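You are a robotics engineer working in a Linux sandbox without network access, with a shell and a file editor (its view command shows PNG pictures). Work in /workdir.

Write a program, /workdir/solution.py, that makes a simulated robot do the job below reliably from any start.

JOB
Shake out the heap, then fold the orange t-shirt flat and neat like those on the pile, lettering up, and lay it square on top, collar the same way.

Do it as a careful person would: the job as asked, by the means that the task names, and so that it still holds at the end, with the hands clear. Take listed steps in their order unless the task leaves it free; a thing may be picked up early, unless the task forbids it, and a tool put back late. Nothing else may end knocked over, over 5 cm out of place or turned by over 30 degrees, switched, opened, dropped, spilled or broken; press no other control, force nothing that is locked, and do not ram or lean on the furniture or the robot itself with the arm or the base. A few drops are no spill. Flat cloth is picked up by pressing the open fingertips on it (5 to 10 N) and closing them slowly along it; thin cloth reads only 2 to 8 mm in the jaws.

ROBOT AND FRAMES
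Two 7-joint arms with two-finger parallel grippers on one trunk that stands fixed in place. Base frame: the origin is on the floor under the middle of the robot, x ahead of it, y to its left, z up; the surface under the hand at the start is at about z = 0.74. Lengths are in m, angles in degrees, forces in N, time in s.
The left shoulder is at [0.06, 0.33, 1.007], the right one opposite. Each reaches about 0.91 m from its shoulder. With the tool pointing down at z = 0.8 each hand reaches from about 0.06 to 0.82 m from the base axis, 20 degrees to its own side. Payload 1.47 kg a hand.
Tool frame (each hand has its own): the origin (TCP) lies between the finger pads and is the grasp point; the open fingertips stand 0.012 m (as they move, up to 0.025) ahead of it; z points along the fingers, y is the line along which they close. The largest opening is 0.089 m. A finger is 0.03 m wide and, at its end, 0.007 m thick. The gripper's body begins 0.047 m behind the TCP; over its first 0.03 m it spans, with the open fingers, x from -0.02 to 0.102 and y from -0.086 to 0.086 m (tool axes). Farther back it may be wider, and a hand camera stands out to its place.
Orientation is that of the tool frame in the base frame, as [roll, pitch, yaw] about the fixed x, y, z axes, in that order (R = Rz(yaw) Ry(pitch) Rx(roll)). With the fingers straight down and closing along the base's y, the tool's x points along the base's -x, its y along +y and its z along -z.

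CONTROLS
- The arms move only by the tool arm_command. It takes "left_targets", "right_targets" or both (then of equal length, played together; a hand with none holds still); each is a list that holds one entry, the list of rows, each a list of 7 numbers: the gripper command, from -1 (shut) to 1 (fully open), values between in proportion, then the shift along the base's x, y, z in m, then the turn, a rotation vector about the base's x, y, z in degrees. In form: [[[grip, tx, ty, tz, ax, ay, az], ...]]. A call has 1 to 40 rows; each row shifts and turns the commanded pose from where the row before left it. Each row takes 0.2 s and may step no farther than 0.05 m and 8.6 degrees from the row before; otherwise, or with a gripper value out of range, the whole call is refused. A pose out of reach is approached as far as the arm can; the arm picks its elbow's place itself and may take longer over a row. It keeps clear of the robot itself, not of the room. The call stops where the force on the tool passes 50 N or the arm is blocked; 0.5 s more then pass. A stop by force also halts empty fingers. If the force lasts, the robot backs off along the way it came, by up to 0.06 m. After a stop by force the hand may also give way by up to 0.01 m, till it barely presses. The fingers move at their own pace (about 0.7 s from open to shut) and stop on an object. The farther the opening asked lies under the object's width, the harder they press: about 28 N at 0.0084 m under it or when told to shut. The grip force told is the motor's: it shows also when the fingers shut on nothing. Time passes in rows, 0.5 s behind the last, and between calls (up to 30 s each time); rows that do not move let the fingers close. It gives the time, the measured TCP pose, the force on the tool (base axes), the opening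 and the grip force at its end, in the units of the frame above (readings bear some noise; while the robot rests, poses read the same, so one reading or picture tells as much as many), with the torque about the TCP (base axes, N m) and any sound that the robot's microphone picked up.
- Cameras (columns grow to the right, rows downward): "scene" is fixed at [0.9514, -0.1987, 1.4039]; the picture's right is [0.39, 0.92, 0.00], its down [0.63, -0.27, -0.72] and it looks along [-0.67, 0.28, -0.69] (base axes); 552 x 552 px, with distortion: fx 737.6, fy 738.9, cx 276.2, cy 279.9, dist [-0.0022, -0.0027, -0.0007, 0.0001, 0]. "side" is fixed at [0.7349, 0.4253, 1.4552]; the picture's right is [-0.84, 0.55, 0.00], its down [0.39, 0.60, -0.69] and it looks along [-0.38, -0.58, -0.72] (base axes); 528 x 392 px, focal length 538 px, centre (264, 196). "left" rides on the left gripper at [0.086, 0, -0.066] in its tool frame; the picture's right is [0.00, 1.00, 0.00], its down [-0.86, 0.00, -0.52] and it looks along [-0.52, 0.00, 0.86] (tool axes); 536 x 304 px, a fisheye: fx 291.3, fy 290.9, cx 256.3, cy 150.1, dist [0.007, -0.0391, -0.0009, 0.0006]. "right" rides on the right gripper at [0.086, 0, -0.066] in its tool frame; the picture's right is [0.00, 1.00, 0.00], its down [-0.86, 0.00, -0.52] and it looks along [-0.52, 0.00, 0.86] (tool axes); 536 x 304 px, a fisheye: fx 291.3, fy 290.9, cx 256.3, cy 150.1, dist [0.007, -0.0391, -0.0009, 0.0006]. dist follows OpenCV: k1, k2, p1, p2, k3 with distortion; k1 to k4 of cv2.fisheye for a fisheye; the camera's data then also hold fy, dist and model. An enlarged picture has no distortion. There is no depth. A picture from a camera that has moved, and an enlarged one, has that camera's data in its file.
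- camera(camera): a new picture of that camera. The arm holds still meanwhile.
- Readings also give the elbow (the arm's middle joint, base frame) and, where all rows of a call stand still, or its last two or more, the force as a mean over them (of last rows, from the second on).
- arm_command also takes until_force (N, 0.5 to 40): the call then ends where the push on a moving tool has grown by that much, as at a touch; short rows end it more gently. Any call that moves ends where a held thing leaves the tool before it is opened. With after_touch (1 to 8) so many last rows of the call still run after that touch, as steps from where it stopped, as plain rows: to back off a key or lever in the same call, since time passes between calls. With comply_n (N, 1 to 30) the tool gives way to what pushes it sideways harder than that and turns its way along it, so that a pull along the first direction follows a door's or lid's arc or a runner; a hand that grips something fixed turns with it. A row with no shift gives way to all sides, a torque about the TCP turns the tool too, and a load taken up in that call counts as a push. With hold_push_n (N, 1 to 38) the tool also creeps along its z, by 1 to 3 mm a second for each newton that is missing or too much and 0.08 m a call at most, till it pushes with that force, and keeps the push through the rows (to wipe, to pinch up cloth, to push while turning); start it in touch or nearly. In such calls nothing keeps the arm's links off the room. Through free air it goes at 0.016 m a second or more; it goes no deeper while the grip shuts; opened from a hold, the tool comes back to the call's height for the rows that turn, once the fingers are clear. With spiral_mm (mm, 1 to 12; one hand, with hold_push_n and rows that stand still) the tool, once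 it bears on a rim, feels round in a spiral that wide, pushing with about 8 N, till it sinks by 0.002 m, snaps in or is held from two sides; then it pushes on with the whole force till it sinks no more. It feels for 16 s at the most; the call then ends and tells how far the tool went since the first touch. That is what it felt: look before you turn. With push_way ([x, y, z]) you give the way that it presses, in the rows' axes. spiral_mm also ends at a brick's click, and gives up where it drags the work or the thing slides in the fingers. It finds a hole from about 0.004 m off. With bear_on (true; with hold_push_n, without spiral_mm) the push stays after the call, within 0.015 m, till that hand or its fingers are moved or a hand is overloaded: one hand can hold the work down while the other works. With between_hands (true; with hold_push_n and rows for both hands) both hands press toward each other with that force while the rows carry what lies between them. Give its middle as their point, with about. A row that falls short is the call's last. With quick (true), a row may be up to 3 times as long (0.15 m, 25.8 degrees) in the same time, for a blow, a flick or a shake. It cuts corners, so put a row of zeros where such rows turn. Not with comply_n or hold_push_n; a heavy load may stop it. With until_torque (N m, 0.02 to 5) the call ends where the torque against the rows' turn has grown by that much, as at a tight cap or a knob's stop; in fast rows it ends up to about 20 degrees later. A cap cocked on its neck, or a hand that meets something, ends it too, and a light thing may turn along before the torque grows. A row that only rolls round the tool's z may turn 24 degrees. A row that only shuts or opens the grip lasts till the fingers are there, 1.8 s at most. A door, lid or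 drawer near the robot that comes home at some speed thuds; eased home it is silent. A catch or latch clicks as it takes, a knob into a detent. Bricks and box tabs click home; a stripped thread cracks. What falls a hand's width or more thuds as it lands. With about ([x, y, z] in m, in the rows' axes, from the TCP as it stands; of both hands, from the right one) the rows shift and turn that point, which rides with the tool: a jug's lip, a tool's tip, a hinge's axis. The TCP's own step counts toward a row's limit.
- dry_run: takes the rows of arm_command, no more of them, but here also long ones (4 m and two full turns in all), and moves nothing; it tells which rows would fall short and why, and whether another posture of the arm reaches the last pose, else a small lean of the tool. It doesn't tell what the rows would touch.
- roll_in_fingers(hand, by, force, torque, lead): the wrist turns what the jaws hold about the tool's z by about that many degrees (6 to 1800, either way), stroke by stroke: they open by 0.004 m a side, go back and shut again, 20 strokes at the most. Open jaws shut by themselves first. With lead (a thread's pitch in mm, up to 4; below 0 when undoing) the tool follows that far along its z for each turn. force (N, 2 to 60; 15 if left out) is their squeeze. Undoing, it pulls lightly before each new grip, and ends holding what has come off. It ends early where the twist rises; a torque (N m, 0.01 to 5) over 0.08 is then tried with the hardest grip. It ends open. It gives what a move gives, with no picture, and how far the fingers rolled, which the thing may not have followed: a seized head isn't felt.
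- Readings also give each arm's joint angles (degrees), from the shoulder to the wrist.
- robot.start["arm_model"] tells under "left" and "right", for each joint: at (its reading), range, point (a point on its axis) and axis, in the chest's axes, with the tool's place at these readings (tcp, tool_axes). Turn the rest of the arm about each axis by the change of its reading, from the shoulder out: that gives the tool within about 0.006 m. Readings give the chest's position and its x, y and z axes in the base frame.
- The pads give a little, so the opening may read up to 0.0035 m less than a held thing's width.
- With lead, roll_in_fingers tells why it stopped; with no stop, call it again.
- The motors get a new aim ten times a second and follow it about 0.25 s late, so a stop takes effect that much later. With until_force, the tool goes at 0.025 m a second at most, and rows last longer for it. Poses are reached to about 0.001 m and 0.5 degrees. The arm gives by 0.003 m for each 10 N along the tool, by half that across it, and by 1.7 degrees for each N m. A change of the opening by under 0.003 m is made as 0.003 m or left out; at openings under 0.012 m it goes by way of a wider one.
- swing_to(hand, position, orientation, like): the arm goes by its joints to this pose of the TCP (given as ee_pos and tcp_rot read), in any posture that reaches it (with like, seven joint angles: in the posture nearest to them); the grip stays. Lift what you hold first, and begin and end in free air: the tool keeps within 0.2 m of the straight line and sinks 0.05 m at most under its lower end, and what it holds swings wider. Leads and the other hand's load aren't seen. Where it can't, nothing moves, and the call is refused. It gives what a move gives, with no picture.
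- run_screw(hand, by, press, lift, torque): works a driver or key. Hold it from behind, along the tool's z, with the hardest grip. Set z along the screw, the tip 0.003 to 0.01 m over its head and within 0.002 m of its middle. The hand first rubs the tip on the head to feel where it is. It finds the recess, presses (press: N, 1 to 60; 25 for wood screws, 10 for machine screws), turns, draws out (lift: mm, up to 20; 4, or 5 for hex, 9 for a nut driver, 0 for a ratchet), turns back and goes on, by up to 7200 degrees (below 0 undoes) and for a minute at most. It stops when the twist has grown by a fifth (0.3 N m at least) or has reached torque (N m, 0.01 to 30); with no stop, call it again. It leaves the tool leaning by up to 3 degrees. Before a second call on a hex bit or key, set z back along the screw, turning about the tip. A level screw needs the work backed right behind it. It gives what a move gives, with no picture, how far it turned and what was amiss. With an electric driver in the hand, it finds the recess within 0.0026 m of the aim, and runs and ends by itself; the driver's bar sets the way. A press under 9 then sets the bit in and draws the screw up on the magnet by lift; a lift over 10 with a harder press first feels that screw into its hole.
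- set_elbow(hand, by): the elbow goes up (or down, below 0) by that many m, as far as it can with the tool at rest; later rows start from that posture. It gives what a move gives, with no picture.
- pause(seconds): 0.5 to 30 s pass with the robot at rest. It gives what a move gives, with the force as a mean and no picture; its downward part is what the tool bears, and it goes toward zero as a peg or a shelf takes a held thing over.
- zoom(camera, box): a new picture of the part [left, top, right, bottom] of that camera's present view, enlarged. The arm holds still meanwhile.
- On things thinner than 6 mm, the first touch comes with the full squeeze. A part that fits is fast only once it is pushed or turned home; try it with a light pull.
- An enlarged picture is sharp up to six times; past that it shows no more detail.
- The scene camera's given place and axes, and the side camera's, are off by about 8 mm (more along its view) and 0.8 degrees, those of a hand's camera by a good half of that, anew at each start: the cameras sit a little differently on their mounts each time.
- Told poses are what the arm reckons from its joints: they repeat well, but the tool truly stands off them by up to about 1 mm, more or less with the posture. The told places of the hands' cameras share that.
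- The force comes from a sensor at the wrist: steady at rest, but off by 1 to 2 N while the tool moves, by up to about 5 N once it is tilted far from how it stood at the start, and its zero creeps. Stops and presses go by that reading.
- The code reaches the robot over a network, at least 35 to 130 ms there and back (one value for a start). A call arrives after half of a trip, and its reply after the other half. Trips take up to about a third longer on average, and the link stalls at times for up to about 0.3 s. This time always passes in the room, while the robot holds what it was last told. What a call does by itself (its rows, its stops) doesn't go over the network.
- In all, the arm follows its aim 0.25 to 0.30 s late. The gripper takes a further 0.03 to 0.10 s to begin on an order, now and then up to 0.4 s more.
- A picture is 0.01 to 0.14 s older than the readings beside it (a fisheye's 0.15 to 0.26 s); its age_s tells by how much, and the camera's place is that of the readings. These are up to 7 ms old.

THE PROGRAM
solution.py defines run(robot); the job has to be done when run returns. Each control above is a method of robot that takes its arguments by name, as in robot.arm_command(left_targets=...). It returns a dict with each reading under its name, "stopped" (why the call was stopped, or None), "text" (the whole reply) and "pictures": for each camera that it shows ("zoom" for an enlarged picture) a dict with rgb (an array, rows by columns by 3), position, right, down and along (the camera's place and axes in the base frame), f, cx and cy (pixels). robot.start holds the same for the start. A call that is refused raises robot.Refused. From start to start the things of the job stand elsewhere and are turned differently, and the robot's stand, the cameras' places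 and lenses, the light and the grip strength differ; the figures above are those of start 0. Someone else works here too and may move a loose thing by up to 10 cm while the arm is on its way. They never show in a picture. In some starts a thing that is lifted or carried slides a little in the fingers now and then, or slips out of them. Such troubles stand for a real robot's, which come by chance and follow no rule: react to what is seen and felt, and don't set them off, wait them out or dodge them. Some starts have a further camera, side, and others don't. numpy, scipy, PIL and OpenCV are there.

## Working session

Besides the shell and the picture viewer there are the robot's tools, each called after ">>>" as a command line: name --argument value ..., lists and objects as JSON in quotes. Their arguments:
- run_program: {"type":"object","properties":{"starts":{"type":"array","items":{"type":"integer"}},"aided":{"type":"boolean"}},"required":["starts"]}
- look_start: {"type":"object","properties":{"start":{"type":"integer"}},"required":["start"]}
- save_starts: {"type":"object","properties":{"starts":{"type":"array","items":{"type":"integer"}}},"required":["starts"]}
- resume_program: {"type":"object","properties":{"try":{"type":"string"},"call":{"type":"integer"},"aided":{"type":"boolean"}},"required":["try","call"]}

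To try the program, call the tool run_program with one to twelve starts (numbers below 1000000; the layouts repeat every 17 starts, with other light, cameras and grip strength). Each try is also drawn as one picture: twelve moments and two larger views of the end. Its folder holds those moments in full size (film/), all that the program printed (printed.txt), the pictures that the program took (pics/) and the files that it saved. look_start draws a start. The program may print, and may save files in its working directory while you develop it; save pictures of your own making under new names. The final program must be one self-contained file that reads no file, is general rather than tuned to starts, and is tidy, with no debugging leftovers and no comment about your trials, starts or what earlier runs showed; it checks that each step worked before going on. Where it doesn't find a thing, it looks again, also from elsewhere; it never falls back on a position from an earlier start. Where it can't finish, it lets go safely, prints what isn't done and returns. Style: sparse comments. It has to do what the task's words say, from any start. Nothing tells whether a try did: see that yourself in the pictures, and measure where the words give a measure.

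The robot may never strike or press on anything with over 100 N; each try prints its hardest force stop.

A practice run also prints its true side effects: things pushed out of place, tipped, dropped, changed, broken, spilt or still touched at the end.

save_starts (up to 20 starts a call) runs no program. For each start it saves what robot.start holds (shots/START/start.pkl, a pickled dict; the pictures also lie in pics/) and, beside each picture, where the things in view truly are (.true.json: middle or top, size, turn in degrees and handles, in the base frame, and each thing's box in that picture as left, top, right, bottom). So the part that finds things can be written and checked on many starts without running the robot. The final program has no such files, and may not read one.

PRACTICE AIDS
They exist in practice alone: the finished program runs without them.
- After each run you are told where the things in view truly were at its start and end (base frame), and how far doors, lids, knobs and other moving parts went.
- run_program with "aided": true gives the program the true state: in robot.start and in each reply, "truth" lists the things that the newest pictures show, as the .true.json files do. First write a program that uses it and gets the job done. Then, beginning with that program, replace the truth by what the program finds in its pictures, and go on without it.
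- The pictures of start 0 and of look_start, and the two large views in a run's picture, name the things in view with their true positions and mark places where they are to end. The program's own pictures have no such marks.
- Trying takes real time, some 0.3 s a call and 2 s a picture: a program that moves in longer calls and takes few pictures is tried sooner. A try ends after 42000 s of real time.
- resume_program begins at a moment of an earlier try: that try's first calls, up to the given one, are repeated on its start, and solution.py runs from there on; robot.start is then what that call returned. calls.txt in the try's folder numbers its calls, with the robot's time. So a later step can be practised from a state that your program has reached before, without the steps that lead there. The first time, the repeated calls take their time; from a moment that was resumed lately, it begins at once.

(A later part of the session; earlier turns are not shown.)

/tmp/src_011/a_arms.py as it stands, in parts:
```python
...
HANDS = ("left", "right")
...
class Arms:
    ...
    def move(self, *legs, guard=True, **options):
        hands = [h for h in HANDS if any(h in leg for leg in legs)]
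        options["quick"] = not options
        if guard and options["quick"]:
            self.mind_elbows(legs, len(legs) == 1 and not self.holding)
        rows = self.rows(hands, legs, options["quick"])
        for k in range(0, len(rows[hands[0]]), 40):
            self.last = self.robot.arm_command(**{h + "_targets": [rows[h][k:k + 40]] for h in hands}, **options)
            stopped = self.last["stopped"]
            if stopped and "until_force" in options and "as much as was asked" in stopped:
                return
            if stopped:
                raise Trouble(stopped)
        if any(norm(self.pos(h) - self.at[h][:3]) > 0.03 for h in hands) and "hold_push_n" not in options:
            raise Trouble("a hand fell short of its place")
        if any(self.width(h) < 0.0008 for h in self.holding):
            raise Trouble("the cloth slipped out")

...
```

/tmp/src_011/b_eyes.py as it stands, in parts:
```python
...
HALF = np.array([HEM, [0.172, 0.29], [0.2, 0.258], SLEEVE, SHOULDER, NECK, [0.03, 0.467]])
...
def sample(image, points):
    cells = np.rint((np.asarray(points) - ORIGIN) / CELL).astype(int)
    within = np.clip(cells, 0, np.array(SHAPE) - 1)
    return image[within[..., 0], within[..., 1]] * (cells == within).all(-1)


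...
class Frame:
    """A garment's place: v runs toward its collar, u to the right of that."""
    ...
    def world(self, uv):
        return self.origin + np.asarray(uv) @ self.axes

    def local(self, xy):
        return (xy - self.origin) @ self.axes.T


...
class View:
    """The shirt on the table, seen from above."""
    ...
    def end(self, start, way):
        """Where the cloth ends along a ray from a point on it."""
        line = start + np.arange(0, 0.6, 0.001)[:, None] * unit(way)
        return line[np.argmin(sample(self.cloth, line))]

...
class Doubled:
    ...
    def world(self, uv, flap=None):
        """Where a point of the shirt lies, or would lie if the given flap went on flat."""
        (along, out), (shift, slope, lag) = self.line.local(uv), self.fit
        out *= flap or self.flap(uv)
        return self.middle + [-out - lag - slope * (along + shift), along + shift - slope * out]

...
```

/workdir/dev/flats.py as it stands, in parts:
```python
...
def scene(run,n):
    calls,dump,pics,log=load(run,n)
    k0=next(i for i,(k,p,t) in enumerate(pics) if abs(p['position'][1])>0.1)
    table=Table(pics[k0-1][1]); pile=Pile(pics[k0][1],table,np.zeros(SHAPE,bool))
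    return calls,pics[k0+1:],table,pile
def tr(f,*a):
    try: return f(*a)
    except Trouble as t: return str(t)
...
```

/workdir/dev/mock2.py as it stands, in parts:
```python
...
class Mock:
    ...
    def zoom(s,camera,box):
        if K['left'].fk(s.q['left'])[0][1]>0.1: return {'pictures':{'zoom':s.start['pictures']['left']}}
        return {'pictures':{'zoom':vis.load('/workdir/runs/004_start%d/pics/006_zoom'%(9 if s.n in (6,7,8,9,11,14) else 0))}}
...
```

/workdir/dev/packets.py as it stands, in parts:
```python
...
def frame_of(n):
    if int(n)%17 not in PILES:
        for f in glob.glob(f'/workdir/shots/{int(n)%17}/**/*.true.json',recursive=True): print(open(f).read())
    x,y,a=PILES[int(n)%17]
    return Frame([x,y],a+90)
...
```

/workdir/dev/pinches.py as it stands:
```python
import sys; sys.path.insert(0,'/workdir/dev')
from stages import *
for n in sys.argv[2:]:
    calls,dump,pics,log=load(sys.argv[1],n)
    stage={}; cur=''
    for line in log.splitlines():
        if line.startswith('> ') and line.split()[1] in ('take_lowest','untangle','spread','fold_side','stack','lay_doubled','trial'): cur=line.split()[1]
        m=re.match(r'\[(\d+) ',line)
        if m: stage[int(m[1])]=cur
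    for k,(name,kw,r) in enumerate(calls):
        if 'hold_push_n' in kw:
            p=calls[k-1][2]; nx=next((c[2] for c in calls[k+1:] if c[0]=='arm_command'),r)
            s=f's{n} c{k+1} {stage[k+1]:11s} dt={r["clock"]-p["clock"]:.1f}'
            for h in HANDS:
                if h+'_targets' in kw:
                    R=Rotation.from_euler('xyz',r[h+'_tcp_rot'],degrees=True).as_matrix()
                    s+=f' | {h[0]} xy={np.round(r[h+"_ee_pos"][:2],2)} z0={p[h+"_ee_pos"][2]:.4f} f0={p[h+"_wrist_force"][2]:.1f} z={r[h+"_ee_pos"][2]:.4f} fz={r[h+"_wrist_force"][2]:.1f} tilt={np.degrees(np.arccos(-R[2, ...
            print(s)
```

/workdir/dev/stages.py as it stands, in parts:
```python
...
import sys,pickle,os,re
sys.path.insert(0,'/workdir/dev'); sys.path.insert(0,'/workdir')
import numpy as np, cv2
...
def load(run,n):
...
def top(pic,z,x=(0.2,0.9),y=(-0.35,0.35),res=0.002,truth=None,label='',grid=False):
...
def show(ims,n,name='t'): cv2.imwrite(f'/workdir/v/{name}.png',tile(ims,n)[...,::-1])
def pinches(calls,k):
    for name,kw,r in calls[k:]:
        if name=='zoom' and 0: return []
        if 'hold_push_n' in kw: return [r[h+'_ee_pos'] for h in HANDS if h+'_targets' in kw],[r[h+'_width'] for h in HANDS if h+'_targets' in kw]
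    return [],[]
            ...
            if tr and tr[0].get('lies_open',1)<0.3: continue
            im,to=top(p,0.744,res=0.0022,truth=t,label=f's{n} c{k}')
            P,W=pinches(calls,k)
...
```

View /workdir/v/t.png

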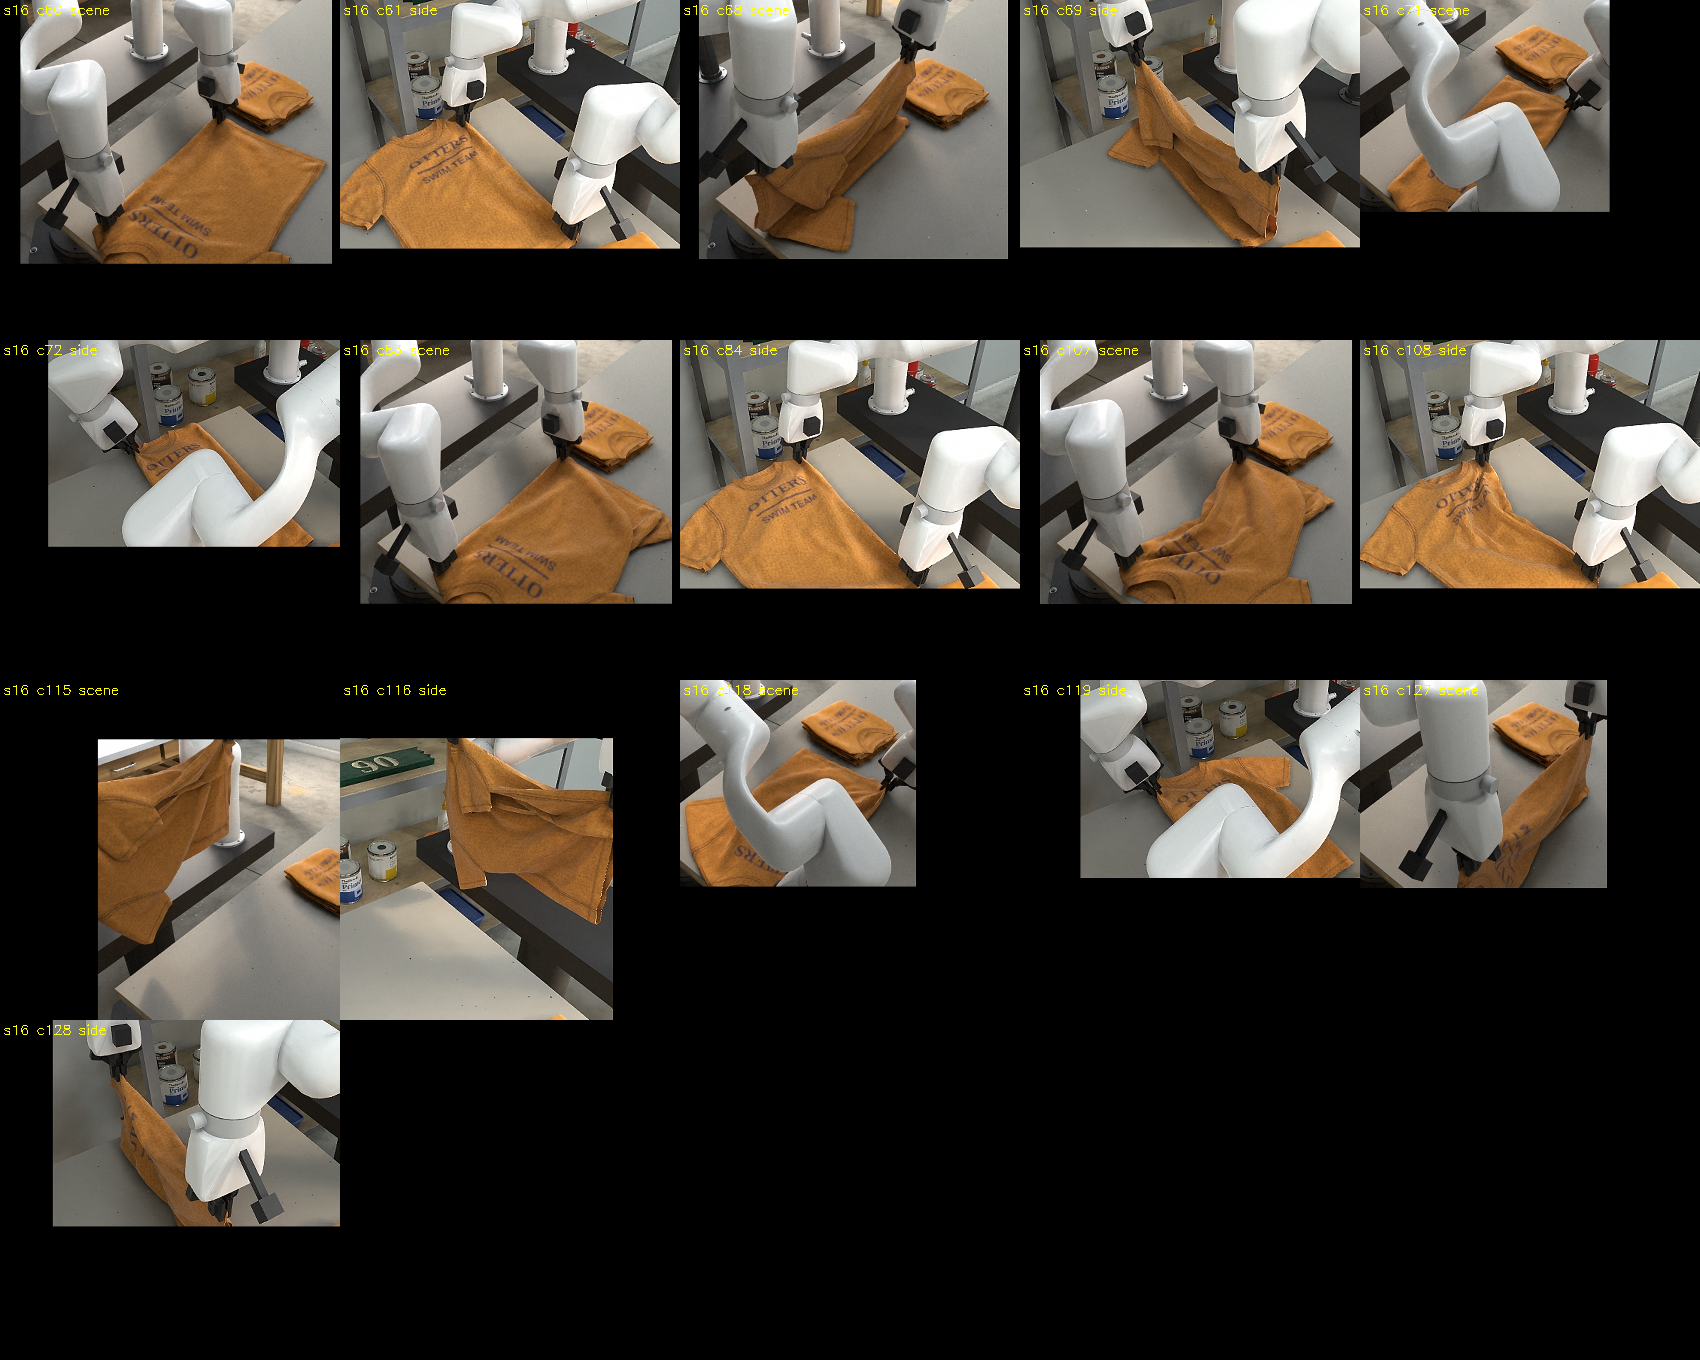

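```bash
cd /workdir && cat > dev/trails.py <<'EOF'
"""trails.py RUN COLS starts: top views of the trailed end at each hand-over"""
import sys; sys.path.insert(0,'/workdir/dev')
from stages import *
ims=[]
for n in sys.argv[3:]:
    calls,dump,pics,log=load(sys.argv[1],n)
    cams=[(k,p[kw['camera']],t) for k,name,kw,p,t in dump if name=='camera' and kw['camera'] in HANDS]
    for k,p,t in cams:
        if calls[k-2][0]!='arm_command' or calls[k-3][0]!='camera': continue
        im,to=top(p,0.744,x=(0.42,0.76),y=(-0.19,0.15),res=0.0014,truth=t,label=f's{n} c{k}')
        P,W=pinches(calls,k)
        for q,w in zip(P,W): cv2.drawMarker(im,to(q),(0,255,255),0,8,1); cv2.putText(im,'%.1f'%(w*1000),(3,30),0,0.4,(0,255,255),1)
        ims.append(im)
show(ims,int(sys.argv[2]))
EOF
python3 dev/trails.py 011 8 1 2 5 8 12 15 11 14
```

```text
(no output)
```

View /workdir/v/t.png

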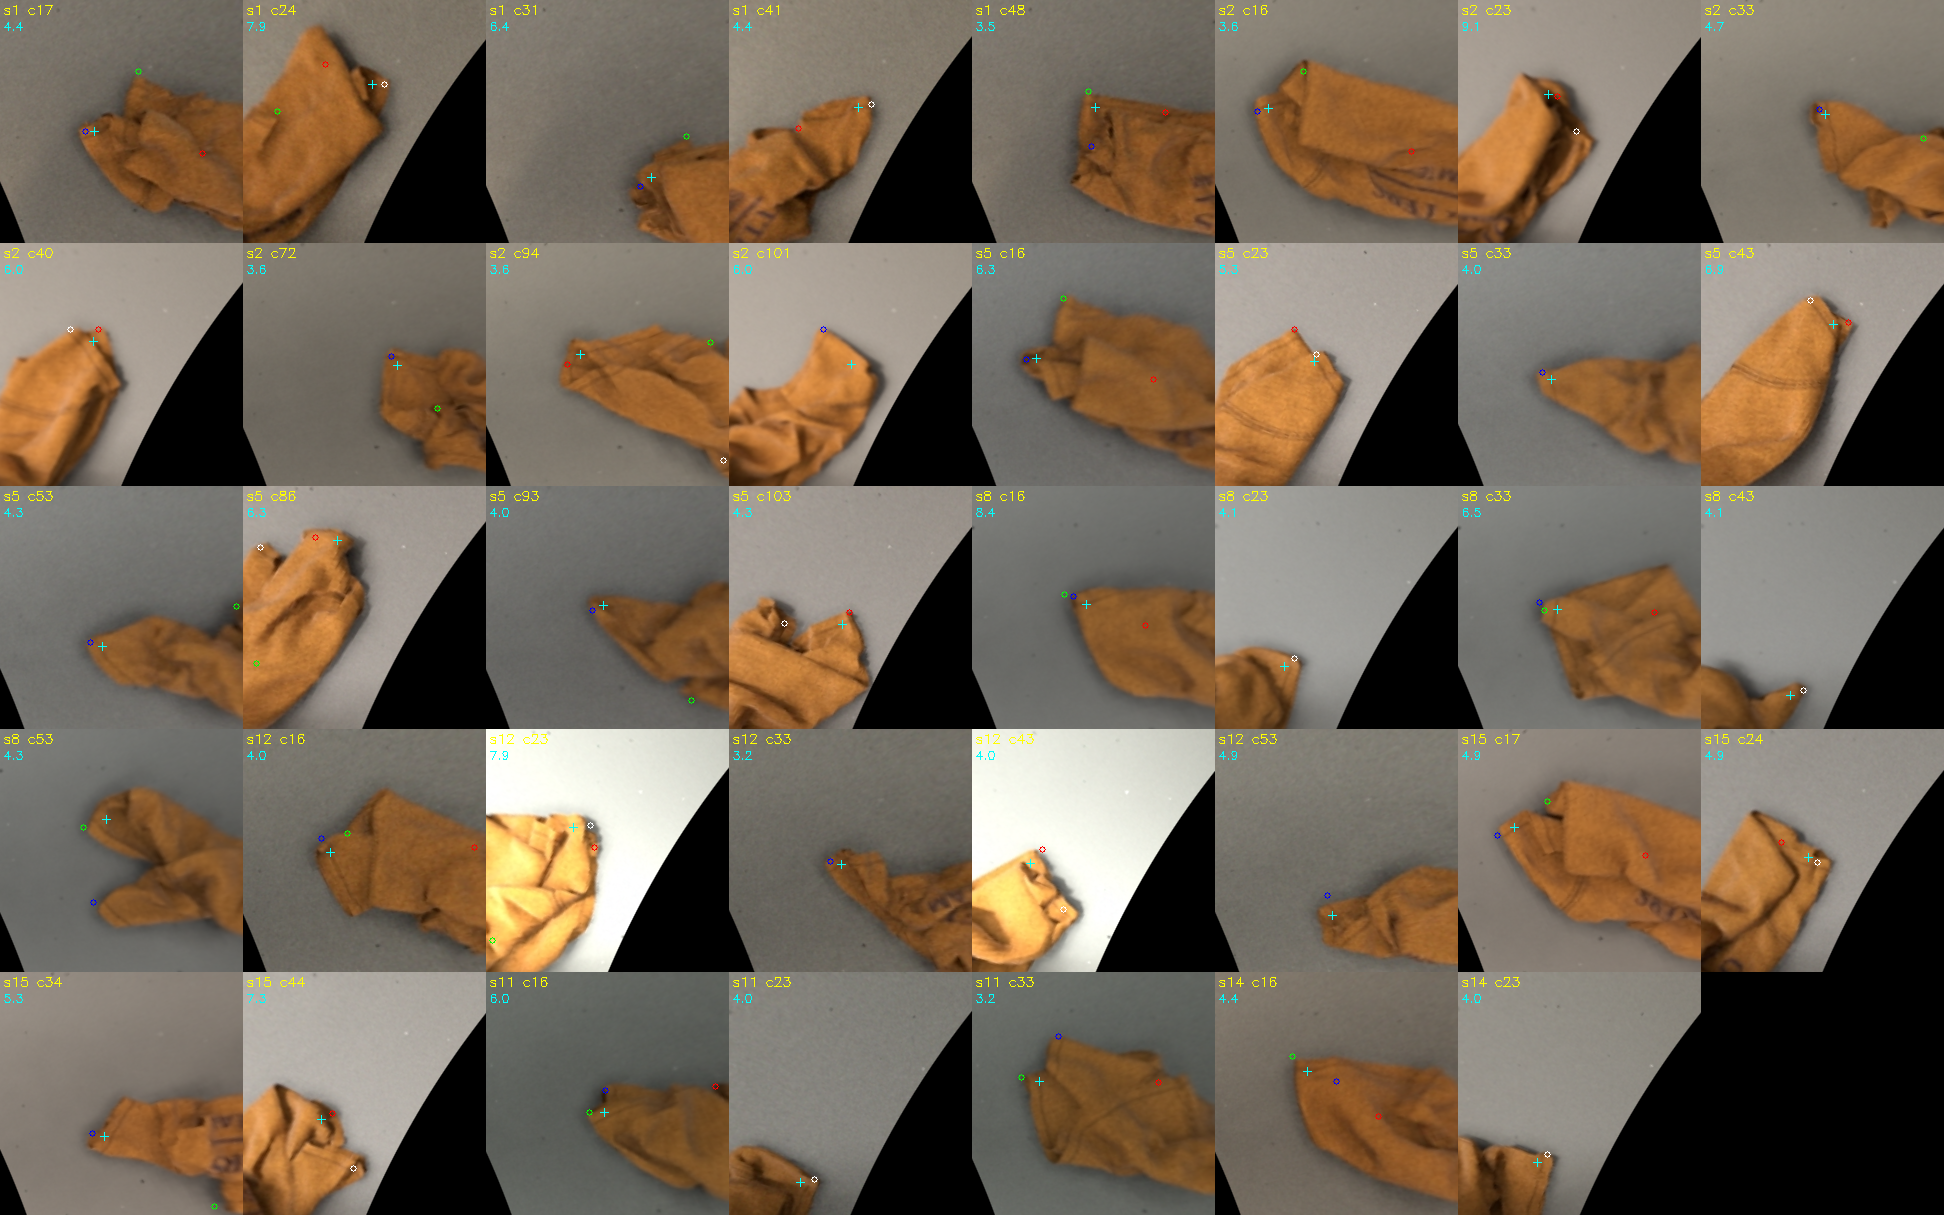

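```bash
cd /workdir && cat > dev/skew.py <<'EOF'
import sys; sys.path.insert(0,'/workdir/dev')
from packets import *
r=lambda v:np.round(np.array(v)*1000).astype(int).tolist()
for n in sys.argv[2:]:
    calls,dump,pics,log=load(sys.argv[1],n); fr=frame_of(n)
    for m in re.finditer(r"\[(\d+) t=[^\n]*zoom[^\n]*\n(?:[^\[][^\n]*\n)*?> stack \('Frame', \[(\S+), (\S+)\], (\S+)\)",log):
        k0=int(m[1]); strip=Frame([float(m[2]),float(m[3])],float(m[4])); print('== s',n,'strip angle',m[4],'pile',fr.angle); last=None
        for k,name,kw,p,t in dump:
            if k<k0 or k>k0+22: continue
            u=[u for u in t or [] if u['name']=='orange t-shirt']
            if not u: continue
            u=u[0]; q=next(c[2] for c in calls[k-1::-1] if 'left_ee_pos' in c[2])
            if q is last: continue
            last=q
            f=strip if u['centre'][1]<0.15 else fr
            L=lambda p:r([*f.local(np.array(p[:2])),p[2]-0.74])
            tips=[L(np.array(q[h+'_ee_pos'])+0.026*Rotation.from_euler('xyz',q[h+'_tcp_rot'],degrees=True).as_matrix()[:,2]) for h in HANDS]
            print(f'  c{k} neck',L(u['neck']),'hem',[L(c) for c in u['own_corners'][:2]],'centre',L(u['centre']),'tips',tips if tips[1][2]<330 and name=='camera' else '', 'corners' ,[L(c)[:2] for c in u['corners']] if u['top_z']<0.83 else '')
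EOF
python3 dev/skew.py 011 0 1 4 7 8 11 12 14 15 | cut -c1-230
```

```text
== s 0 strip angle 89.637 pile -2
  c75 neck [-25, 232, 2] hem [[-73, -248, 2], [65, -216, 4]] centre [-4, 17, 9] tips  corners [[-92, 226], [-117, -245], [99, -230], [98, 222]]
  c77 neck [-25, 232, 2] hem [[-73, -248, 2], [65, -216, 4]] centre [-4, 17, 9] tips  corners [[-92, 226], [-117, -245], [99, -230], [98, 222]]
  c82 neck [-17, 181, 82] hem [[-90, 126, 46], [8, 156, 99]] centre [-11, 153, 197] tips [[-68, 142, 264], [41, 161, 281]] corners 
  c85 neck [-26, 107, 45] hem [[-100, 98, 49], [37, 83, 44]] centre [-1, -12, 58] tips [[-54, -90, 59], [61, -83, 60]] corners 
  c91 neck [-26, 107, 44] hem [[-101, 100, 47], [37, 84, 43]] centre [-1, -13, 57] tips  corners [[-85, -122], [99, -112], [114, 101], [-119, 97]]
== s 1 strip angle -86.934 pile 6
  c99 neck [25, 232, 2] hem [[-54, -232, 2], [50, -225, 6]] centre [3, 15, 7] tips  corners [[103, -243], [113, 218], [-95, 221], [-108, -234]]
  c102 neck [25, 232, 2] hem [[-54, -232, 2], [50, -225, 6]] centre [3, 15, 7] tips  corners [[103, -243], [113, 218], [-95, 221], [-108, -234]]
  c107 neck [51, 204, 128] hem [[-62, 132, 74], [23, 155, 82]] centre [-6, 128, 205] tips [[-63, 107, 264], [51, 125, 295]] corners 
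  c110 neck [24, 93, 43] hem [[-76, 59, 46], [35, 60, 67]] centre [2, -22, 59] tips [[-59, -93, 58], [62, -90, 58]] corners 
  c114 neck [26, 94, 43] hem [[-76, 60, 46], [38, 61, 66]] centre [1, -24, 57] tips  corners [[-92, -134], [95, -128], [111, 85], [-96, 88]]
  c116 neck [26, 94, 43] hem [[-76, 60, 46], [38, 61, 66]] centre [1, -24, 57] tips  corners [[-92, -134], [95, -128], [111, 85], [-96, 88]]
== s 4 strip angle 89.468 pile 22
  c72 neck [-12, 226, 2] hem [[-72, -258, 1], [64, -235, 5]] centre [-1, 8, 7] tips  corners [[-102, 213], [-108, -251], [107, -242], [91, 219]]
  c74 neck [-12, 226, 2] hem [[-72, -258, 1], [64, -235, 5]] centre [-1, 8, 7] tips  corners [[-102, 213], [-108, -251], [107, -242], [91, 219]]
  c79 neck [12, 146, 108] hem [[-88, 106, 43], [38, 131, 80]] centre [-7, 128, 201] tips [[-66, 111, 263], [45, 130, 283]] corners 
  c82 neck [-12, 94, 45] hem [[-114, 101, 62], [88, 96, 49]] centre [-5, -17, 56] tips [[-64, -91, 59], [56, -88, 59]] corners 
  c88 neck [-12, 92, 48] hem [[-119, 103, 56], [88, 96, 48]] centre [-5, -22, 55] tips  corners [[-94, -128], [86, -124], [99, 96], [-119, 103]]
  c91 neck [-12, 92, 48] hem [[-119, 103, 56], [88, 96, 48]] centre [-5, -22, 55] tips  corners [[-94, -128], [86, -124], [99, 96], [-119, 103]]
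== s 7 strip angle -90.271 pile 1
  c73 neck [4, 233, 2] hem [[-65, -234, 2], [35, -239, 2]] centre [0, 18, 7] tips  corners [[108, -232], [104, 224], [-97, 225], [-106, -233]]
  c75 neck [4, 233, 2] hem [[-65, -234, 2], [35, -239, 2]] centre [0, 18, 7] tips  corners [[108, -232], [104, 224], [-97, 225], [-106, -233]]
  c80 neck [8, 169, 63] hem [[-80, 144, 67], [30, 162, 54]] centre [-5, 151, 181] tips [[-62, 146, 264], [57, 150, 267]] corners 
  c83 neck [12, 108, 46] hem [[-86, 96, 54], [52, 111, 51]] centre [-4, -10, 54] tips [[-66, -87, 57], [54, -90, 59]] corners 
  c89 neck [12, 108, 45] hem [[-86, 96, 53], [52, 112, 50]] centre [-4, -12, 52] tips  corners [[-112, -119], [84, -126], [112, 95], [-119, 94]]
  c91 neck [12, 108, 45] hem [[-86, 96, 53], [52, 112, 50]] centre [-4, -12, 52] tips  corners [[-112, -119], [84, -126], [112, 95], [-119, 94]]
== s 8 strip angle -90.617 pile -3
  c103 neck [13, 229, 4] hem [[-64, -244, 2], [52, -244, 2]] centre [1, 14, 8] tips  corners [[111, -236], [102, 224], [-89, 222], [-107, -237]]
  c105 neck [13, 229, 4] hem [[-64, -244, 2], [52, -244, 2]] centre [1, 14, 8] tips  corners [[111, -236], [102, 224], [-89, 222], [-107, -237]]
  c110 neck [-6, 168, 61] hem [[-85, 139, 56], [50, 163, 51]] centre [-5, 150, 182] tips [[-54, 149, 275], [50, 153, 278]] corners 
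  c113 neck [5, 110, 45] hem [[-94, 106, 52], [70, 114, 55]] centre [2, -10, 54] tips [[-48, -99, 58], [57, -96, 60]] corners [[-88, -109], [103, -97], [113, 98], [-120, 95]]
  c118 neck [6, 108, 46] hem [[-94, 106, 50], [69, 114, 55]] centre [2, -12, 53] tips  corners [[102, -120], [113, 98], [-114, 100], [-92, -119]]
  c120 neck [6, 108, 46] hem [[-94, 106, 50], [69, 114, 55]] centre [2, -12, 53] tips  corners [[102, -120], [113, 98], [-114, 100], [-92, -119]]
== s 11 strip angle -90.505 pile 12
  c82 neck [-5, 225, 2] hem [[-68, -246, 2], [47, -238, 2]] centre [-1, 13, 7] tips  corners [[108, -230], [101, 215], [-95, 222], [-111, -241]]
  c85 neck [-5, 225, 2] hem [[-68, -246, 2], [47, -238, 2]] centre [-1, 13, 7] tips  corners [[108, -230], [101, 215], [-95, 222], [-111, -241]]
  c89 neck [-14, 144, 78] hem [[-56, 155, 55], [15, 181, 62]] centre [-10, 155, 189] tips [[-51, 147, 276], [47, 155, 284]] corners 
  c92 neck [-15, 98, 46] hem [[-71, 107, 48], [72, 104, 52]] centre [-4, -18, 54] tips [[-52, -101, 57], [53, -101, 59]] corners [[-105, -108], [95, -106], [111, 94], [-111, 100]]
  c97 neck [-10, 94, 47] hem [[-71, 108, 49], [72, 104, 52]] centre [-3, -21, 53] tips  corners [[-106, -128], [96, -127], [112, 95], [-111, 100]]
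  c99 neck [-10, 94, 47] hem [[-71, 108, 49], [72, 104, 52]] centre [-3, -21, 53] tips  corners [[-106, -128], [96, -127], [112, 95], [-111, 100]]
== s 12 strip angle 90.593 pile -5
  c116 neck [17, 227, 2] hem [[-53, -244, 2], [38, -244, 1]] centre [-1, 10, 7] tips  corners [[-95, 212], [-105, -245], [105, -242], [107, 221]]
  c118 neck [17, 227, 2] hem [[-53, -244, 2], [38, -244, 1]] centre [-1, 10, 7] tips  corners [[-95, 212], [-105, -245], [105, -242], [107, 221]]
  c123 neck [4, 172, 87] hem [[-95, 107, 53], [-7, 124, 79]] centre [-12, 139, 195] tips [[-64, 147, 266], [42, 158, 276]] corners 
  c126 neck [3, 102, 52] hem [[-107, 98, 73], [-4, 92, 52]] centre [-10, -17, 57] tips [[-61, -90, 59], [55, -87, 60]] corners 
== s 14 strip angle -89.828 pile -4
  c73 neck [9, 232, 2] hem [[-44, -236, 2], [51, -242, 6]] centre [3, 17, 7] tips  corners [[112, -237], [107, 222], [-93, 225], [-103, -236]]
  c75 neck [9, 232, 2] hem [[-44, -236, 2], [51, -242, 6]] centre [3, 17, 7] tips  corners [[112, -237], [107, 222], [-93, 225], [-103, -236]]
  c79 neck [3, 157, 73] hem [[-53, 149, 57], [37, 147, 55]] centre [1, 151, 185] tips [[-52, 145, 275], [53, 148, 278]] corners 
  c82 neck [9, 99, 49] hem [[-61, 107, 49], [62, 106, 51]] centre [2, -15, 55] tips [[-55, -99, 58], [50, -100, 59]] corners [[95, -101], [97, 100], [-104, 100], [-105, -104]]
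  c86 neck [9, 99, 48] hem [[-61, 107, 48], [63, 106, 51]] centre [2, -15, 54] tips  corners [[93, -123], [109, 87], [-104, 100], [-104, -116]]
  c88 neck [9, 99, 48] hem [[-61, 107, 48], [63, 106, 51]] centre [2, -15, 54] tips  corners [[93, -123], [109, 87], [-104, 100], [-104, -116]]
== s 15 strip angle 87.03 pile 8
  c106 neck [-7, 232, 2] hem [[-42, -247, 2], [94, -232, 12]] centre [-2, 10, 8] tips  corners [[-95, -257], [108, -240], [102, 216], [-85, 215]]
  c108 neck [-7, 232, 2] hem [[-42, -247, 2], [94, -232, 12]] centre [-2, 10, 8] tips  corners [[-95, -257], [108, -240], [102, 216], [-85, 215]]
  c113 neck [6, 179, 84] hem [[-27, 164, 50], [52, 165, 88]] centre [-7, 164, 200] tips [[-63, 147, 267], [43, 161, 285]] corners 
  c116 neck [-19, 106, 53] hem [[-52, 113, 46], [58, 82, 46]] centre [-4, -16, 58] tips [[-63, -89, 59], [56, -88, 54]] corners 
  c121 neck [-20, 106, 53] hem [[-53, 112, 46], [58, 82, 46]] centre [-4, -18, 57] tips  corners [[-81, -125], [100, -112], [98, 91], [-85, 118]]
```

```bash
cd /workdir && cat > /tmp/neck.py <<'EOF'
import sys; sys.path.insert(0,'/workdir/dev')
from flats import *
def collar(f):
    u=np.arange(-0.13,0.131,0.004)
    ends=np.array([f.view.end(f.frame.world([k,0.36]),f.frame.axes[1]) for k in u])
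    v=f.frame.local(ends)[:,1]; ok=sample(f.view.seen,ends+0.003*f.frame.axes[1])&(v>0.41)
    best=(9,None)
    for s in np.arange(-0.04,0.0401,0.001):
        use=ok&(abs(u-s)<0.092)
        if use.sum()<12: continue
        gap=(v-np.interp(abs(u-s),HALF[:3:-1,0],HALF[:3:-1,1]))[use]
        res=gap-np.polyval(np.polyfit(u[use],gap,1),u[use])
        best=min(best,(np.sqrt((res**2).mean()),s,use.sum(),gap.mean()))
    return best
if __name__=='__main__':
  for n in sys.argv[2:]:
    calls,pics,table,pile=scene(sys.argv[1],n); last=None
    for k,p,t in pics:
        if abs(p['position'][1])>0.1: continue
        v=View(p,table,pile)
        if v.area<0.085: continue
        f=tr(Flat,v)
        if isinstance(f,str): continue
        u=[u for u in t if u['name']=='orange t-shirt'][0]
        neck=f.frame.local(np.array(u['neck'][:2])); c=collar(f)
        P,W=pinches(calls,k); P=[f.frame.local(np.array(q[:2])) for q in P]; P=max(P,key=lambda q:q[1]) if P else [np.nan]*2
        E={s:tr(f.edge,s) for s in (1,-1)}
        print(f's{n} c{k} true neck',r(neck),'print',r(f.letters[:,0].mean()-neck[0]),'fit',(r(c[1]-neck[0]),'rms %.1f'%(c[0]*1e3),int(c[2]),r(c[3])) if c[1] is not None else None,'pinch',r(P[0]-neck[0]) if P[1]>0.3 else '', 'edges',[ 'open' if f.open[s] else '?' if isinstance(E[s],str) else r(E[s](0.43)-neck[0]) for s in (1,-1)])
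EOF
python3 /tmp/neck.py 011 0 1 4 7 8 11 12 14 15 16
```

```text
s0 c51 true neck [-5, 459] print 15 fit (3, 'rms 1.6', 43, -9) pinch 123 edges ['open', -95]
s0 c62 true neck [-13, 469] print 7 fit (2, 'rms 2.4', 46, -1) pinch -76 edges [121, 'open']
s0 c75 true neck [-21, 469] print 15 fit (0, 'rms 2.2', 42, 1) pinch  edges [125, -75]
s1 c77 true neck [-7, 462] print -7 fit (-3, 'rms 2.5', 45, -8) pinch -116 edges [101, 'open']
s1 c88 true neck [6, 470] print -3 fit (-3, 'rms 1.8', 46, 0) pinch 86 edges ['open', -109]
s1 c99 true neck [21, 468] print -13 fit (-5, 'rms 1.9', 45, 0) pinch  edges [78, -128]
s4 c50 true neck [2, 459] print -4 fit (-4, 'rms 1.6', 42, -3) pinch 105 edges ['open', -128]
s4 c61 true neck [4, 465] print 1 fit (0, 'rms 2.2', 46, 1) pinch -92 edges [105, 'open']
s4 c72 true neck [-7, 468] print 8 fit (-2, 'rms 1.7', 46, 6) pinch  edges [113, -90]
s4 c126 true neck [70, 424] print -1 fit (-30, 'rms 5.4', 40, -1) pinch -49 edges [29, '?']
s7 c50 true neck [-23, 466] print 4 fit (2, 'rms 1.9', 42, -2) pinch -105 edges [129, 'open']
s7 c61 true neck [-7, 464] print 8 fit (1, 'rms 1.8', 45, -8) pinch 100 edges ['open', -95]
s7 c73 true neck [3, 473] print -1 fit (2, 'rms 1.6', 46, 4) pinch  edges [99, -108]
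s8 c80 true neck [-24, 457] print -4 fit (-5, 'rms 1.8', 46, -12) pinch -109 edges [131, 'open']
s8 c91 true neck [-4, 461] print 3 fit (-4, 'rms 1.7', 46, -6) pinch 92 edges ['open', -104]
s8 c103 true neck [6, 465] print -5 fit (-2, 'rms 1.4', 45, -3) pinch  edges [81, -106]
s11 c60 true neck [-31, 457] print 7 fit (-9, 'rms 1.7', 23, -11) pinch -102 edges [137, 'open']
s11 c71 true neck [-8, 457] print 9 fit (1, 'rms 1.6', 46, -11) pinch 108 edges ['open', -86]
s11 c82 true neck [-3, 458] print -3 fit (4, 'rms 2.6', 46, -10) pinch  edges [102, -93]
s12 c67 true neck [-104, 294] print 125 fit (65, 'rms 3.2', 24, -11) pinch  edges ['?', '?']
s12 c94 true neck [11, 464] print -1 fit (4, 'rms 3.1', 46, 4) pinch -106 edges [141, 'open']
s12 c105 true neck [-4, 463] print 8 fit (1, 'rms 1.8', 46, 4) pinch 97 edges ['open', -103]
s12 c116 true neck [12, 467] print -4 fit (3, 'rms 1.6', 43, 9) pinch  edges [83, -117]
s14 c50 true neck [-16, 465] print 3 fit (3, 'rms 1.6', 39, -4) pinch -105 edges [120, 'open']
s14 c61 true neck [-9, 464] print 6 fit (-1, 'rms 1.7', 45, -4) pinch 101 edges ['open', -95]
s14 c73 true neck [5, 473] print -6 fit (1, 'rms 1.7', 45, 6) pinch  edges [88, -105]
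s15 c71 true neck [-123, 437] print 62 fit (122, 'rms 4.1', 46, -4) pinch 161 edges ['?', 'open']
s15 c84 true neck [-39, 469] print 19 fit (4, 'rms 3.2', 46, 6) pinch -87 edges [157, 'open']
s15 c95 true neck [-6, 468] print 12 fit (4, 'rms 3.4', 45, 5) pinch 118 edges ['open', -85]
s15 c106 true neck [2, 474] print 4 fit (4, 'rms 3.4', 45, 12) pinch  edges [108, -97]
s16 c53 true neck [-1, 447] print 38 fit None pinch 125 edges ['open', -115]
s16 c64 true neck [-15, 464] print 8 fit None pinch -74 edges [125, 'open']
s16 c76 true neck [-25, 463] print 10 fit None pinch 119 edges [133, -73]
s16 c87 true neck [-11, 466] print 5 fit (-20, 'rms 2.1', 12, -17) pinch -141 edges [127, 'open']
s16 c100 true neck [29, 458] print 7 fit None pinch 109 edges ['open', -140]
s16 c111 true neck [-1, 468] print -6 fit (0, 'rms 1.9', 46, -2) pinch -106 edges ['?', 'open']
s16 c123 true neck [-1, 462] print 14 fit None pinch 98 edges ['open', -99]
```

```bash
cd /workdir && python3 dev/pinches.py 011 0 1 2 4 7 11 14 | sed -E 's/xy=\[[^]]*\] //g; s/take_lowest/TL/' | cut -c1-170; grep -m3 -A12 "hold_push" runs/011_start7/log.txt | head -5; python3 - <<'EOF'
import pickle
calls,dump,start=pickle.load(open('/workdir/runs/011_start7/dump.pkl','rb'))
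c=[c for c in calls if 'hold_push_n' in c[1]]
print(c[0][2]['text']); print(c[1][2]['text'][:300])
EOF
```

```text
s0 c13             dt=3.4 | r z0=0.7734 f0=0.2 z=0.7703 fz=7.5 tilt=0 w=8.8->8.3
s0 c19 TL dt=3.2 | l z0=0.7717 f0=0.6 z=0.7673 fz=5.9 tilt=1 w=4.5->4.5
s0 c26 TL dt=3.2 | r z0=0.7700 f0=0.0 z=0.7674 fz=6.4 tilt=0 w=4.0->4.0
s0 c39 spread      dt=7.8 | l z0=0.7687 f0=0.0 z=0.7669 fz=7.2 tilt=1 w=4.0->4.0 | r z0=0.7683 f0=1.0 z=0.7689 fz=7.1 tilt=0 w=6.4->4.8
s0 c53 fold_side   dt=7.6 | l z0=0.7678 f0=0.0 z=0.7672 fz=7.2 tilt=0 w=4.0->4.0 | r z0=0.7678 f0=0.6 z=0.7674 fz=6.2 tilt=0 w=4.5->4.5
s0 c65 fold_side   dt=7.9 | l z0=0.7680 f0=0.3 z=0.7672 fz=5.9 tilt=0 w=4.5->4.5 | r z0=0.7683 f0=0.3 z=0.7672 fz=6.7 tilt=0 w=4.8->4.5
s0 c80 stack       dt=8.0 | l z0=0.7643 f0=-0.1 z=0.7721 fz=7.9 tilt=31 w=8.0->7.7 | r z0=0.7618 f0=0.1 z=0.7697 fz=7.6 tilt=0 w=8.0->7.7
s0 c95 stack       dt=3.8 | l z0=0.8240 f0=0.3 z=0.8170 fz=6.6 tilt=1 w=4.0->4.0
s0 c100 stack       dt=4.1 | l z0=0.8132 f0=0.5 z=0.8174 fz=4.6 tilt=0 w=10.4->9.9
s0 c109 stack       dt=8.0 | l z0=0.8204 f0=0.7 z=0.8137 fz=6.0 tilt=0 w=6.1->3.2
s0 c115 TL dt=7.6 | r z0=0.7708 f0=-0.2 z=0.7687 fz=7.9 tilt=8 w=6.1->6.1
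s0 c122 TL dt=7.6 | l z0=0.7694 f0=0.1 z=0.7673 fz=6.9 tilt=1 w=6.4->6.4
s1 c13             dt=3.8 | r z0=0.7738 f0=0.0 z=0.7710 fz=7.4 tilt=0 w=8.8->8.4
s1 c19 TL dt=3.7 | l z0=0.7706 f0=0.1 z=0.7674 fz=6.3 tilt=1 w=4.4->4.4
s1 c26 TL dt=3.1 | r z0=0.7704 f0=0.4 z=0.7696 fz=6.1 tilt=0 w=7.9->7.9
s1 c33 TL dt=7.6 | l z0=0.7717 f0=2.3 z=0.7717 fz=7.0 tilt=1 w=6.4->4.8
s1 c43 TL dt=3.5 | r z0=0.7697 f0=-0.1 z=0.7672 fz=7.5 tilt=0 w=4.4->4.4
s1 c50 TL dt=7.4 | l z0=0.7712 f0=0.2 z=0.7661 fz=7.0 tilt=1 w=3.5->3.3
s1 c65 spread      dt=7.6 | l z0=0.7692 f0=0.4 z=0.7653 fz=7.1 tilt=0 w=4.4->4.4 | r z0=0.7695 f0=-0.4 z=0.7674 fz=7.0 tilt=0 w=4.4->4.4
s1 c79 fold_side   dt=7.9 | l z0=0.7681 f0=0.5 z=0.7664 fz=6.7 tilt=0 w=4.0->4.0 | r z0=0.7682 f0=-0.1 z=0.7673 fz=7.2 tilt=0 w=4.0->4.0
s1 c90 fold_side   dt=7.5 | l z0=0.7678 f0=0.4 z=0.7667 fz=8.2 tilt=0 w=3.5->3.5 | r z0=0.7677 f0=0.1 z=0.7673 fz=6.9 tilt=0 w=4.4->4.4
s1 c105 stack       dt=5.2 | l z0=0.7602 f0=0.3 z=0.7682 fz=9.6 tilt=1 w=8.4->7.9 | r z0=0.7649 f0=-0.2 z=0.7722 fz=12.4 tilt=31 w=7.9->7.7
s2 c12             dt=3.4 | r z0=0.7745 f0=0.2 z=0.7699 fz=6.3 tilt=0 w=8.3->8.1
s2 c18 TL dt=7.2 | l z0=0.7703 f0=1.4 z=0.7692 fz=7.3 tilt=0 w=3.6->3.6
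s2 c25 TL dt=3.0 | r z0=0.7718 f0=1.2 z=0.7715 fz=7.1 tilt=0 w=9.1->8.3
s2 c35 TL dt=7.5 | l z0=0.7691 f0=-0.6 z=0.7669 fz=7.0 tilt=0 w=4.7->4.7
s2 c42 TL dt=7.4 | r z0=0.7702 f0=-0.3 z=0.7683 fz=6.6 tilt=0 w=6.0->5.2
s2 c55 spread      dt=7.5 | l z0=0.7699 f0=2.5 z=0.7687 fz=6.3 tilt=0 w=3.9->3.9 | r z0=0.7685 f0=0.8 z=0.7685 fz=6.9 tilt=0 w=8.3->8.3
s2 c68 spread      dt=8.0 | r z0=0.7763 f0=-0.3 z=0.7664 fz=7.3 tilt=1 w=6.8->6.0
s2 c74 TL dt=3.2 | l z0=0.7705 f0=0.0 z=0.7670 fz=6.3 tilt=1 w=3.6->3.6
s2 c90 lay_doubled dt=7.6 | r z0=0.7735 f0=0.4 z=0.7681 fz=6.5 tilt=0 w=4.4->4.4
s2 c96 TL dt=3.4 | l z0=0.7707 f0=0.0 z=0.7671 fz=7.1 tilt=1 w=3.6->3.6
s2 c103 TL dt=7.5 | r z0=0.7710 f0=-0.2 z=0.7687 fz=6.9 tilt=0 w=6.0->4.7
s2 c117 spread      dt=7.6 | l z0=0.7687 f0=0.7 z=0.7648 fz=7.2 tilt=0 w=4.4->4.4 | r z0=0.7682 f0=-0.4 z=0.7671 fz=7.6 tilt=1 w=3.9->3.9
s4 c12             dt=3.2 | r z0=0.7727 f0=0.3 z=0.7712 fz=8.1 tilt=0 w=8.8->8.3
s4 c18 TL dt=3.3 | l z0=0.7701 f0=-0.1 z=0.7665 fz=7.6 tilt=1 w=4.7->4.7
s4 c25 TL dt=3.3 | r z0=0.7720 f0=0.4 z=0.7711 fz=6.5 tilt=10 w=3.6->3.1
s4 c38 spread      dt=8.0 | l z0=0.7685 f0=-0.3 z=0.7663 fz=7.0 tilt=1 w=4.4->4.4 | r z0=0.7682 f0=0.6 z=0.7684 fz=6.7 tilt=1 w=3.9->3.9
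s4 c52 fold_side   dt=7.4 | l z0=0.7680 f0=-0.3 z=0.7667 fz=6.8 tilt=0 w=3.9->3.9 | r z0=0.7683 f0=0.3 z=0.7671 fz=5.8 tilt=1 w=4.4->4.4
s4 c63 fold_side   dt=3.3 | l z0=0.7667 f0=-0.1 z=0.7671 fz=7.0 tilt=1 w=3.6->3.6 | r z0=0.7678 f0=0.0 z=0.7672 fz=7.8 tilt=0 w=3.9->3.9
s4 c77 stack       dt=5.0 | l z0=0.7659 f0=-0.4 z=0.7724 fz=11.4 tilt=31 w=8.1->7.5 | r z0=0.7605 f0=0.8 z=0.7700 fz=9.1 tilt=1 w=9.9->9.1
s4 c95 stack       dt=9.2 | l z0=0.8198 f0=0.0 z=0.8146 fz=10.3 tilt=0 w=8.8->8.1
s4 c100 stack       dt=4.5 | l z0=0.8142 f0=0.3 z=0.8182 fz=8.4 tilt=1 w=11.2->10.4
s4 c108 stack       dt=8.3 | l z0=0.8194 f0=0.5 z=0.8119 fz=7.1 tilt=0 w=4.7->3.1
s4 c114 TL dt=3.1 | r z0=0.7699 f0=-0.1 z=0.7651 fz=6.9 tilt=0 w=4.4->4.4
s4 c128 spread      dt=7.8 | l z0=0.7685 f0=0.4 z=0.7668 fz=7.0 tilt=1 w=4.4->4.4 | r z0=0.7682 f0=-0.2 z=0.7669 fz=6.4 tilt=1 w=4.4->4.4
s7 c12             dt=8.1 | r z0=0.7739 f0=0.0 z=0.7679 fz=6.9 tilt=0 w=8.1->4.5
s7 c18 TL dt=7.7 | l z0=0.7702 f0=-0.1 z=0.7670 fz=6.8 tilt=0 w=3.6->3.6
s7 c25 TL dt=4.1 | r z0=0.7703 f0=0.2 z=0.7660 fz=6.4 tilt=0 w=3.9->3.9
s7 c38 spread      dt=7.7 | l z0=0.7688 f0=-0.2 z=0.7648 fz=7.6 tilt=0 w=3.9->3.9 | r z0=0.7682 f0=0.0 z=0.7667 fz=5.7 tilt=0 w=4.5->3.9
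s7 c52 fold_side   dt=7.7 | l z0=0.7678 f0=-0.1 z=0.7672 fz=7.1 tilt=0 w=3.9->3.9 | r z0=0.7675 f0=0.0 z=0.7667 fz=6.7 tilt=1 w=4.8->4.5
s7 c63 fold_side   dt=7.4 | l z0=0.7678 f0=-0.3 z=0.7673 fz=7.2 tilt=0 w=4.8->4.5 | r z0=0.7684 f0=0.1 z=0.7669 fz=6.1 tilt=0 w=4.5->3.9
s7 c78 stack       dt=5.4 | l z0=0.7616 f0=-0.2 z=0.7692 fz=10.6 tilt=1 w=7.6->6.7 | r z0=0.7657 f0=0.1 z=0.7715 fz=11.6 tilt=31 w=8.1->7.6
s11 c12             dt=2.8 | r z0=0.7737 f0=0.0 z=0.7718 fz=7.7 tilt=0 w=8.4->8.0
s11 c18 TL dt=7.6 | l z0=0.7697 f0=0.1 z=0.7680 fz=6.9 tilt=1 w=6.0->6.0
s11 c25 TL dt=3.9 | r z0=0.7700 f0=-0.4 z=0.7685 fz=6.8 tilt=1 w=4.0->4.0
s11 c35 TL dt=7.6 | l z0=0.7708 f0=0.3 z=0.7696 fz=7.0 tilt=1 w=3.2->2.8
s11 c48 spread      dt=3.4 | l z0=0.7683 f0=0.2 z=0.7683 fz=6.9 tilt=1 w=3.6->3.2 | r z0=0.7680 f0=-0.3 z=0.7683 fz=6.5 tilt=0 w=3.6->3.6
s11 c62 fold_side   dt=7.5 | l z0=0.7671 f0=0.2 z=0.7676 fz=8.2 tilt=1 w=4.0->4.0 | r z0=0.7680 f0=0.5 z=0.7682 fz=6.3 tilt=0 w=3.6->3.6
s11 c73 fold_side   dt=7.5 | l z0=0.7694 f0=0.0 z=0.7677 fz=7.0 tilt=1 w=4.4->4.0 | r z0=0.7691 f0=-0.6 z=0.7678 fz=7.3 tilt=0 w=4.4->4.4
s11 c87 stack       dt=4.5 | l z0=0.7661 f0=1.2 z=0.7697 fz=9.5 tilt=1 w=7.2->6.8 | r z0=0.7703 f0=0.8 z=0.7730 fz=10.7 tilt=31 w=7.2->6.8
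s14 c12             dt=7.6 | r z0=0.7745 f0=0.0 z=0.7680 fz=7.3 tilt=1 w=8.0->7.6
s14 c18 TL dt=7.5 | l z0=0.7695 f0=0.2 z=0.7669 fz=7.2 tilt=0 w=4.4->4.4
s14 c25 TL dt=3.0 | r z0=0.7703 f0=0.3 z=0.7667 fz=8.1 tilt=0 w=4.0->4.0
s14 c38 spread      dt=7.6 | l z0=0.7701 f0=0.3 z=0.7672 fz=6.5 tilt=2 w=4.0->3.6 | r z0=0.7685 f0=0.0 z=0.7670 fz=6.9 tilt=0 w=4.4->4.0
s14 c52 fold_side   dt=7.6 | l z0=0.7695 f0=-0.3 z=0.7669 fz=6.8 tilt=1 w=4.4->4.4 | r z0=0.7690 f0=0.4 z=0.7668 fz=6.8 tilt=0 w=4.0->4.0
s14 c63 fold_side   dt=3.5 | l z0=0.7697 f0=-0.2 z=0.7669 fz=7.2 tilt=0 w=4.0->4.0 | r z0=0.7692 f0=0.8 z=0.7671 fz=6.1 tilt=0 w=4.0->4.0
s14 c77 stack       dt=4.1 | l z0=0.7663 f0=0.4 z=0.7689 fz=9.9 tilt=1 w=7.2->6.8 | r z0=0.7699 f0=0.6 z=0.7725 fz=11.4 tilt=31 w=8.4->7.2
[12 t=25.6] arm_command 6 {'hold_push_n': 7} 
    l p=[0.551, 0.241, 1.171] w=0.0888 f=[-0.1, 0.0, -0.2] q=[12, -2, -8, 90, 15, 83, 121] room 0.143
    r p=[0.44, 0.075, 0.768] w=0.0081 f=[-0.6, -1.2, 6.9] q=[103, 66, -73, 103, 69, 69, 37] room 0.066 gap 0.239
> untangle
> take_lowest right
clock: 25.6
left_ee_pos: [0.5506, 0.2406, 1.1708]
left_tcp_rot: [179.8, 17.8, 117.8]
left_wrist_force: [-0.1, 0.0, -0.2]
left_ft_torque: [0.0, -0.02, 0.03]
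left_width: 0.0888
left_grasp_force: 0.1
left_joint angles: [11.6, -2.2, -8.2, 89.7, 14.8, 83.1, 120.7]
left_elbow: [0.1009, 0.329, 1.3018]
right_ee_pos: [0.4402, 0.0747, 0.7679]
right_tcp_rot: [-179.9, 0.0, -29.5]
right_wrist_force: [-0.6, -1.2, 6.9]
right_ft_torque: [-0.14, -0.05, -0.03]
right_width: 0.0081
right_grasp_force: 6.1
right_joint angles: [103.0, 66.4, -72.8, 102.8, 69.4, 69.3, 37.1]
right_elbow: [0.0469, -0.0511, 1.1099]
right joints allow a turn about the tool's z of: [140.0, -290.0]
chest position: [-0.0001, 0.0, 1.0071]
chest axes: [[1.0, 0.0, 0.0001], [0.0, 1.0, 0.0], [-0.0001, 0.0, 1.0]]
clock: 43.2
left_ee_pos: [0.6333, 0.0338, 0.767]
left_tcp_rot: [179.7, 0.2, 55.3]
left_wrist_force: [0.3, -1.0, 6.8]
left_ft_torque: [-0.09, -0.01, 0.01]
left_width: 0.0036
left_grasp_force: 5.0
left_joint angles: [26.9, 47.6, 0.5, 80.8, -0.2, 51.3, 82.7]
left_elbow: [0.2841, 0.2161, 1.1661]
right_e
```

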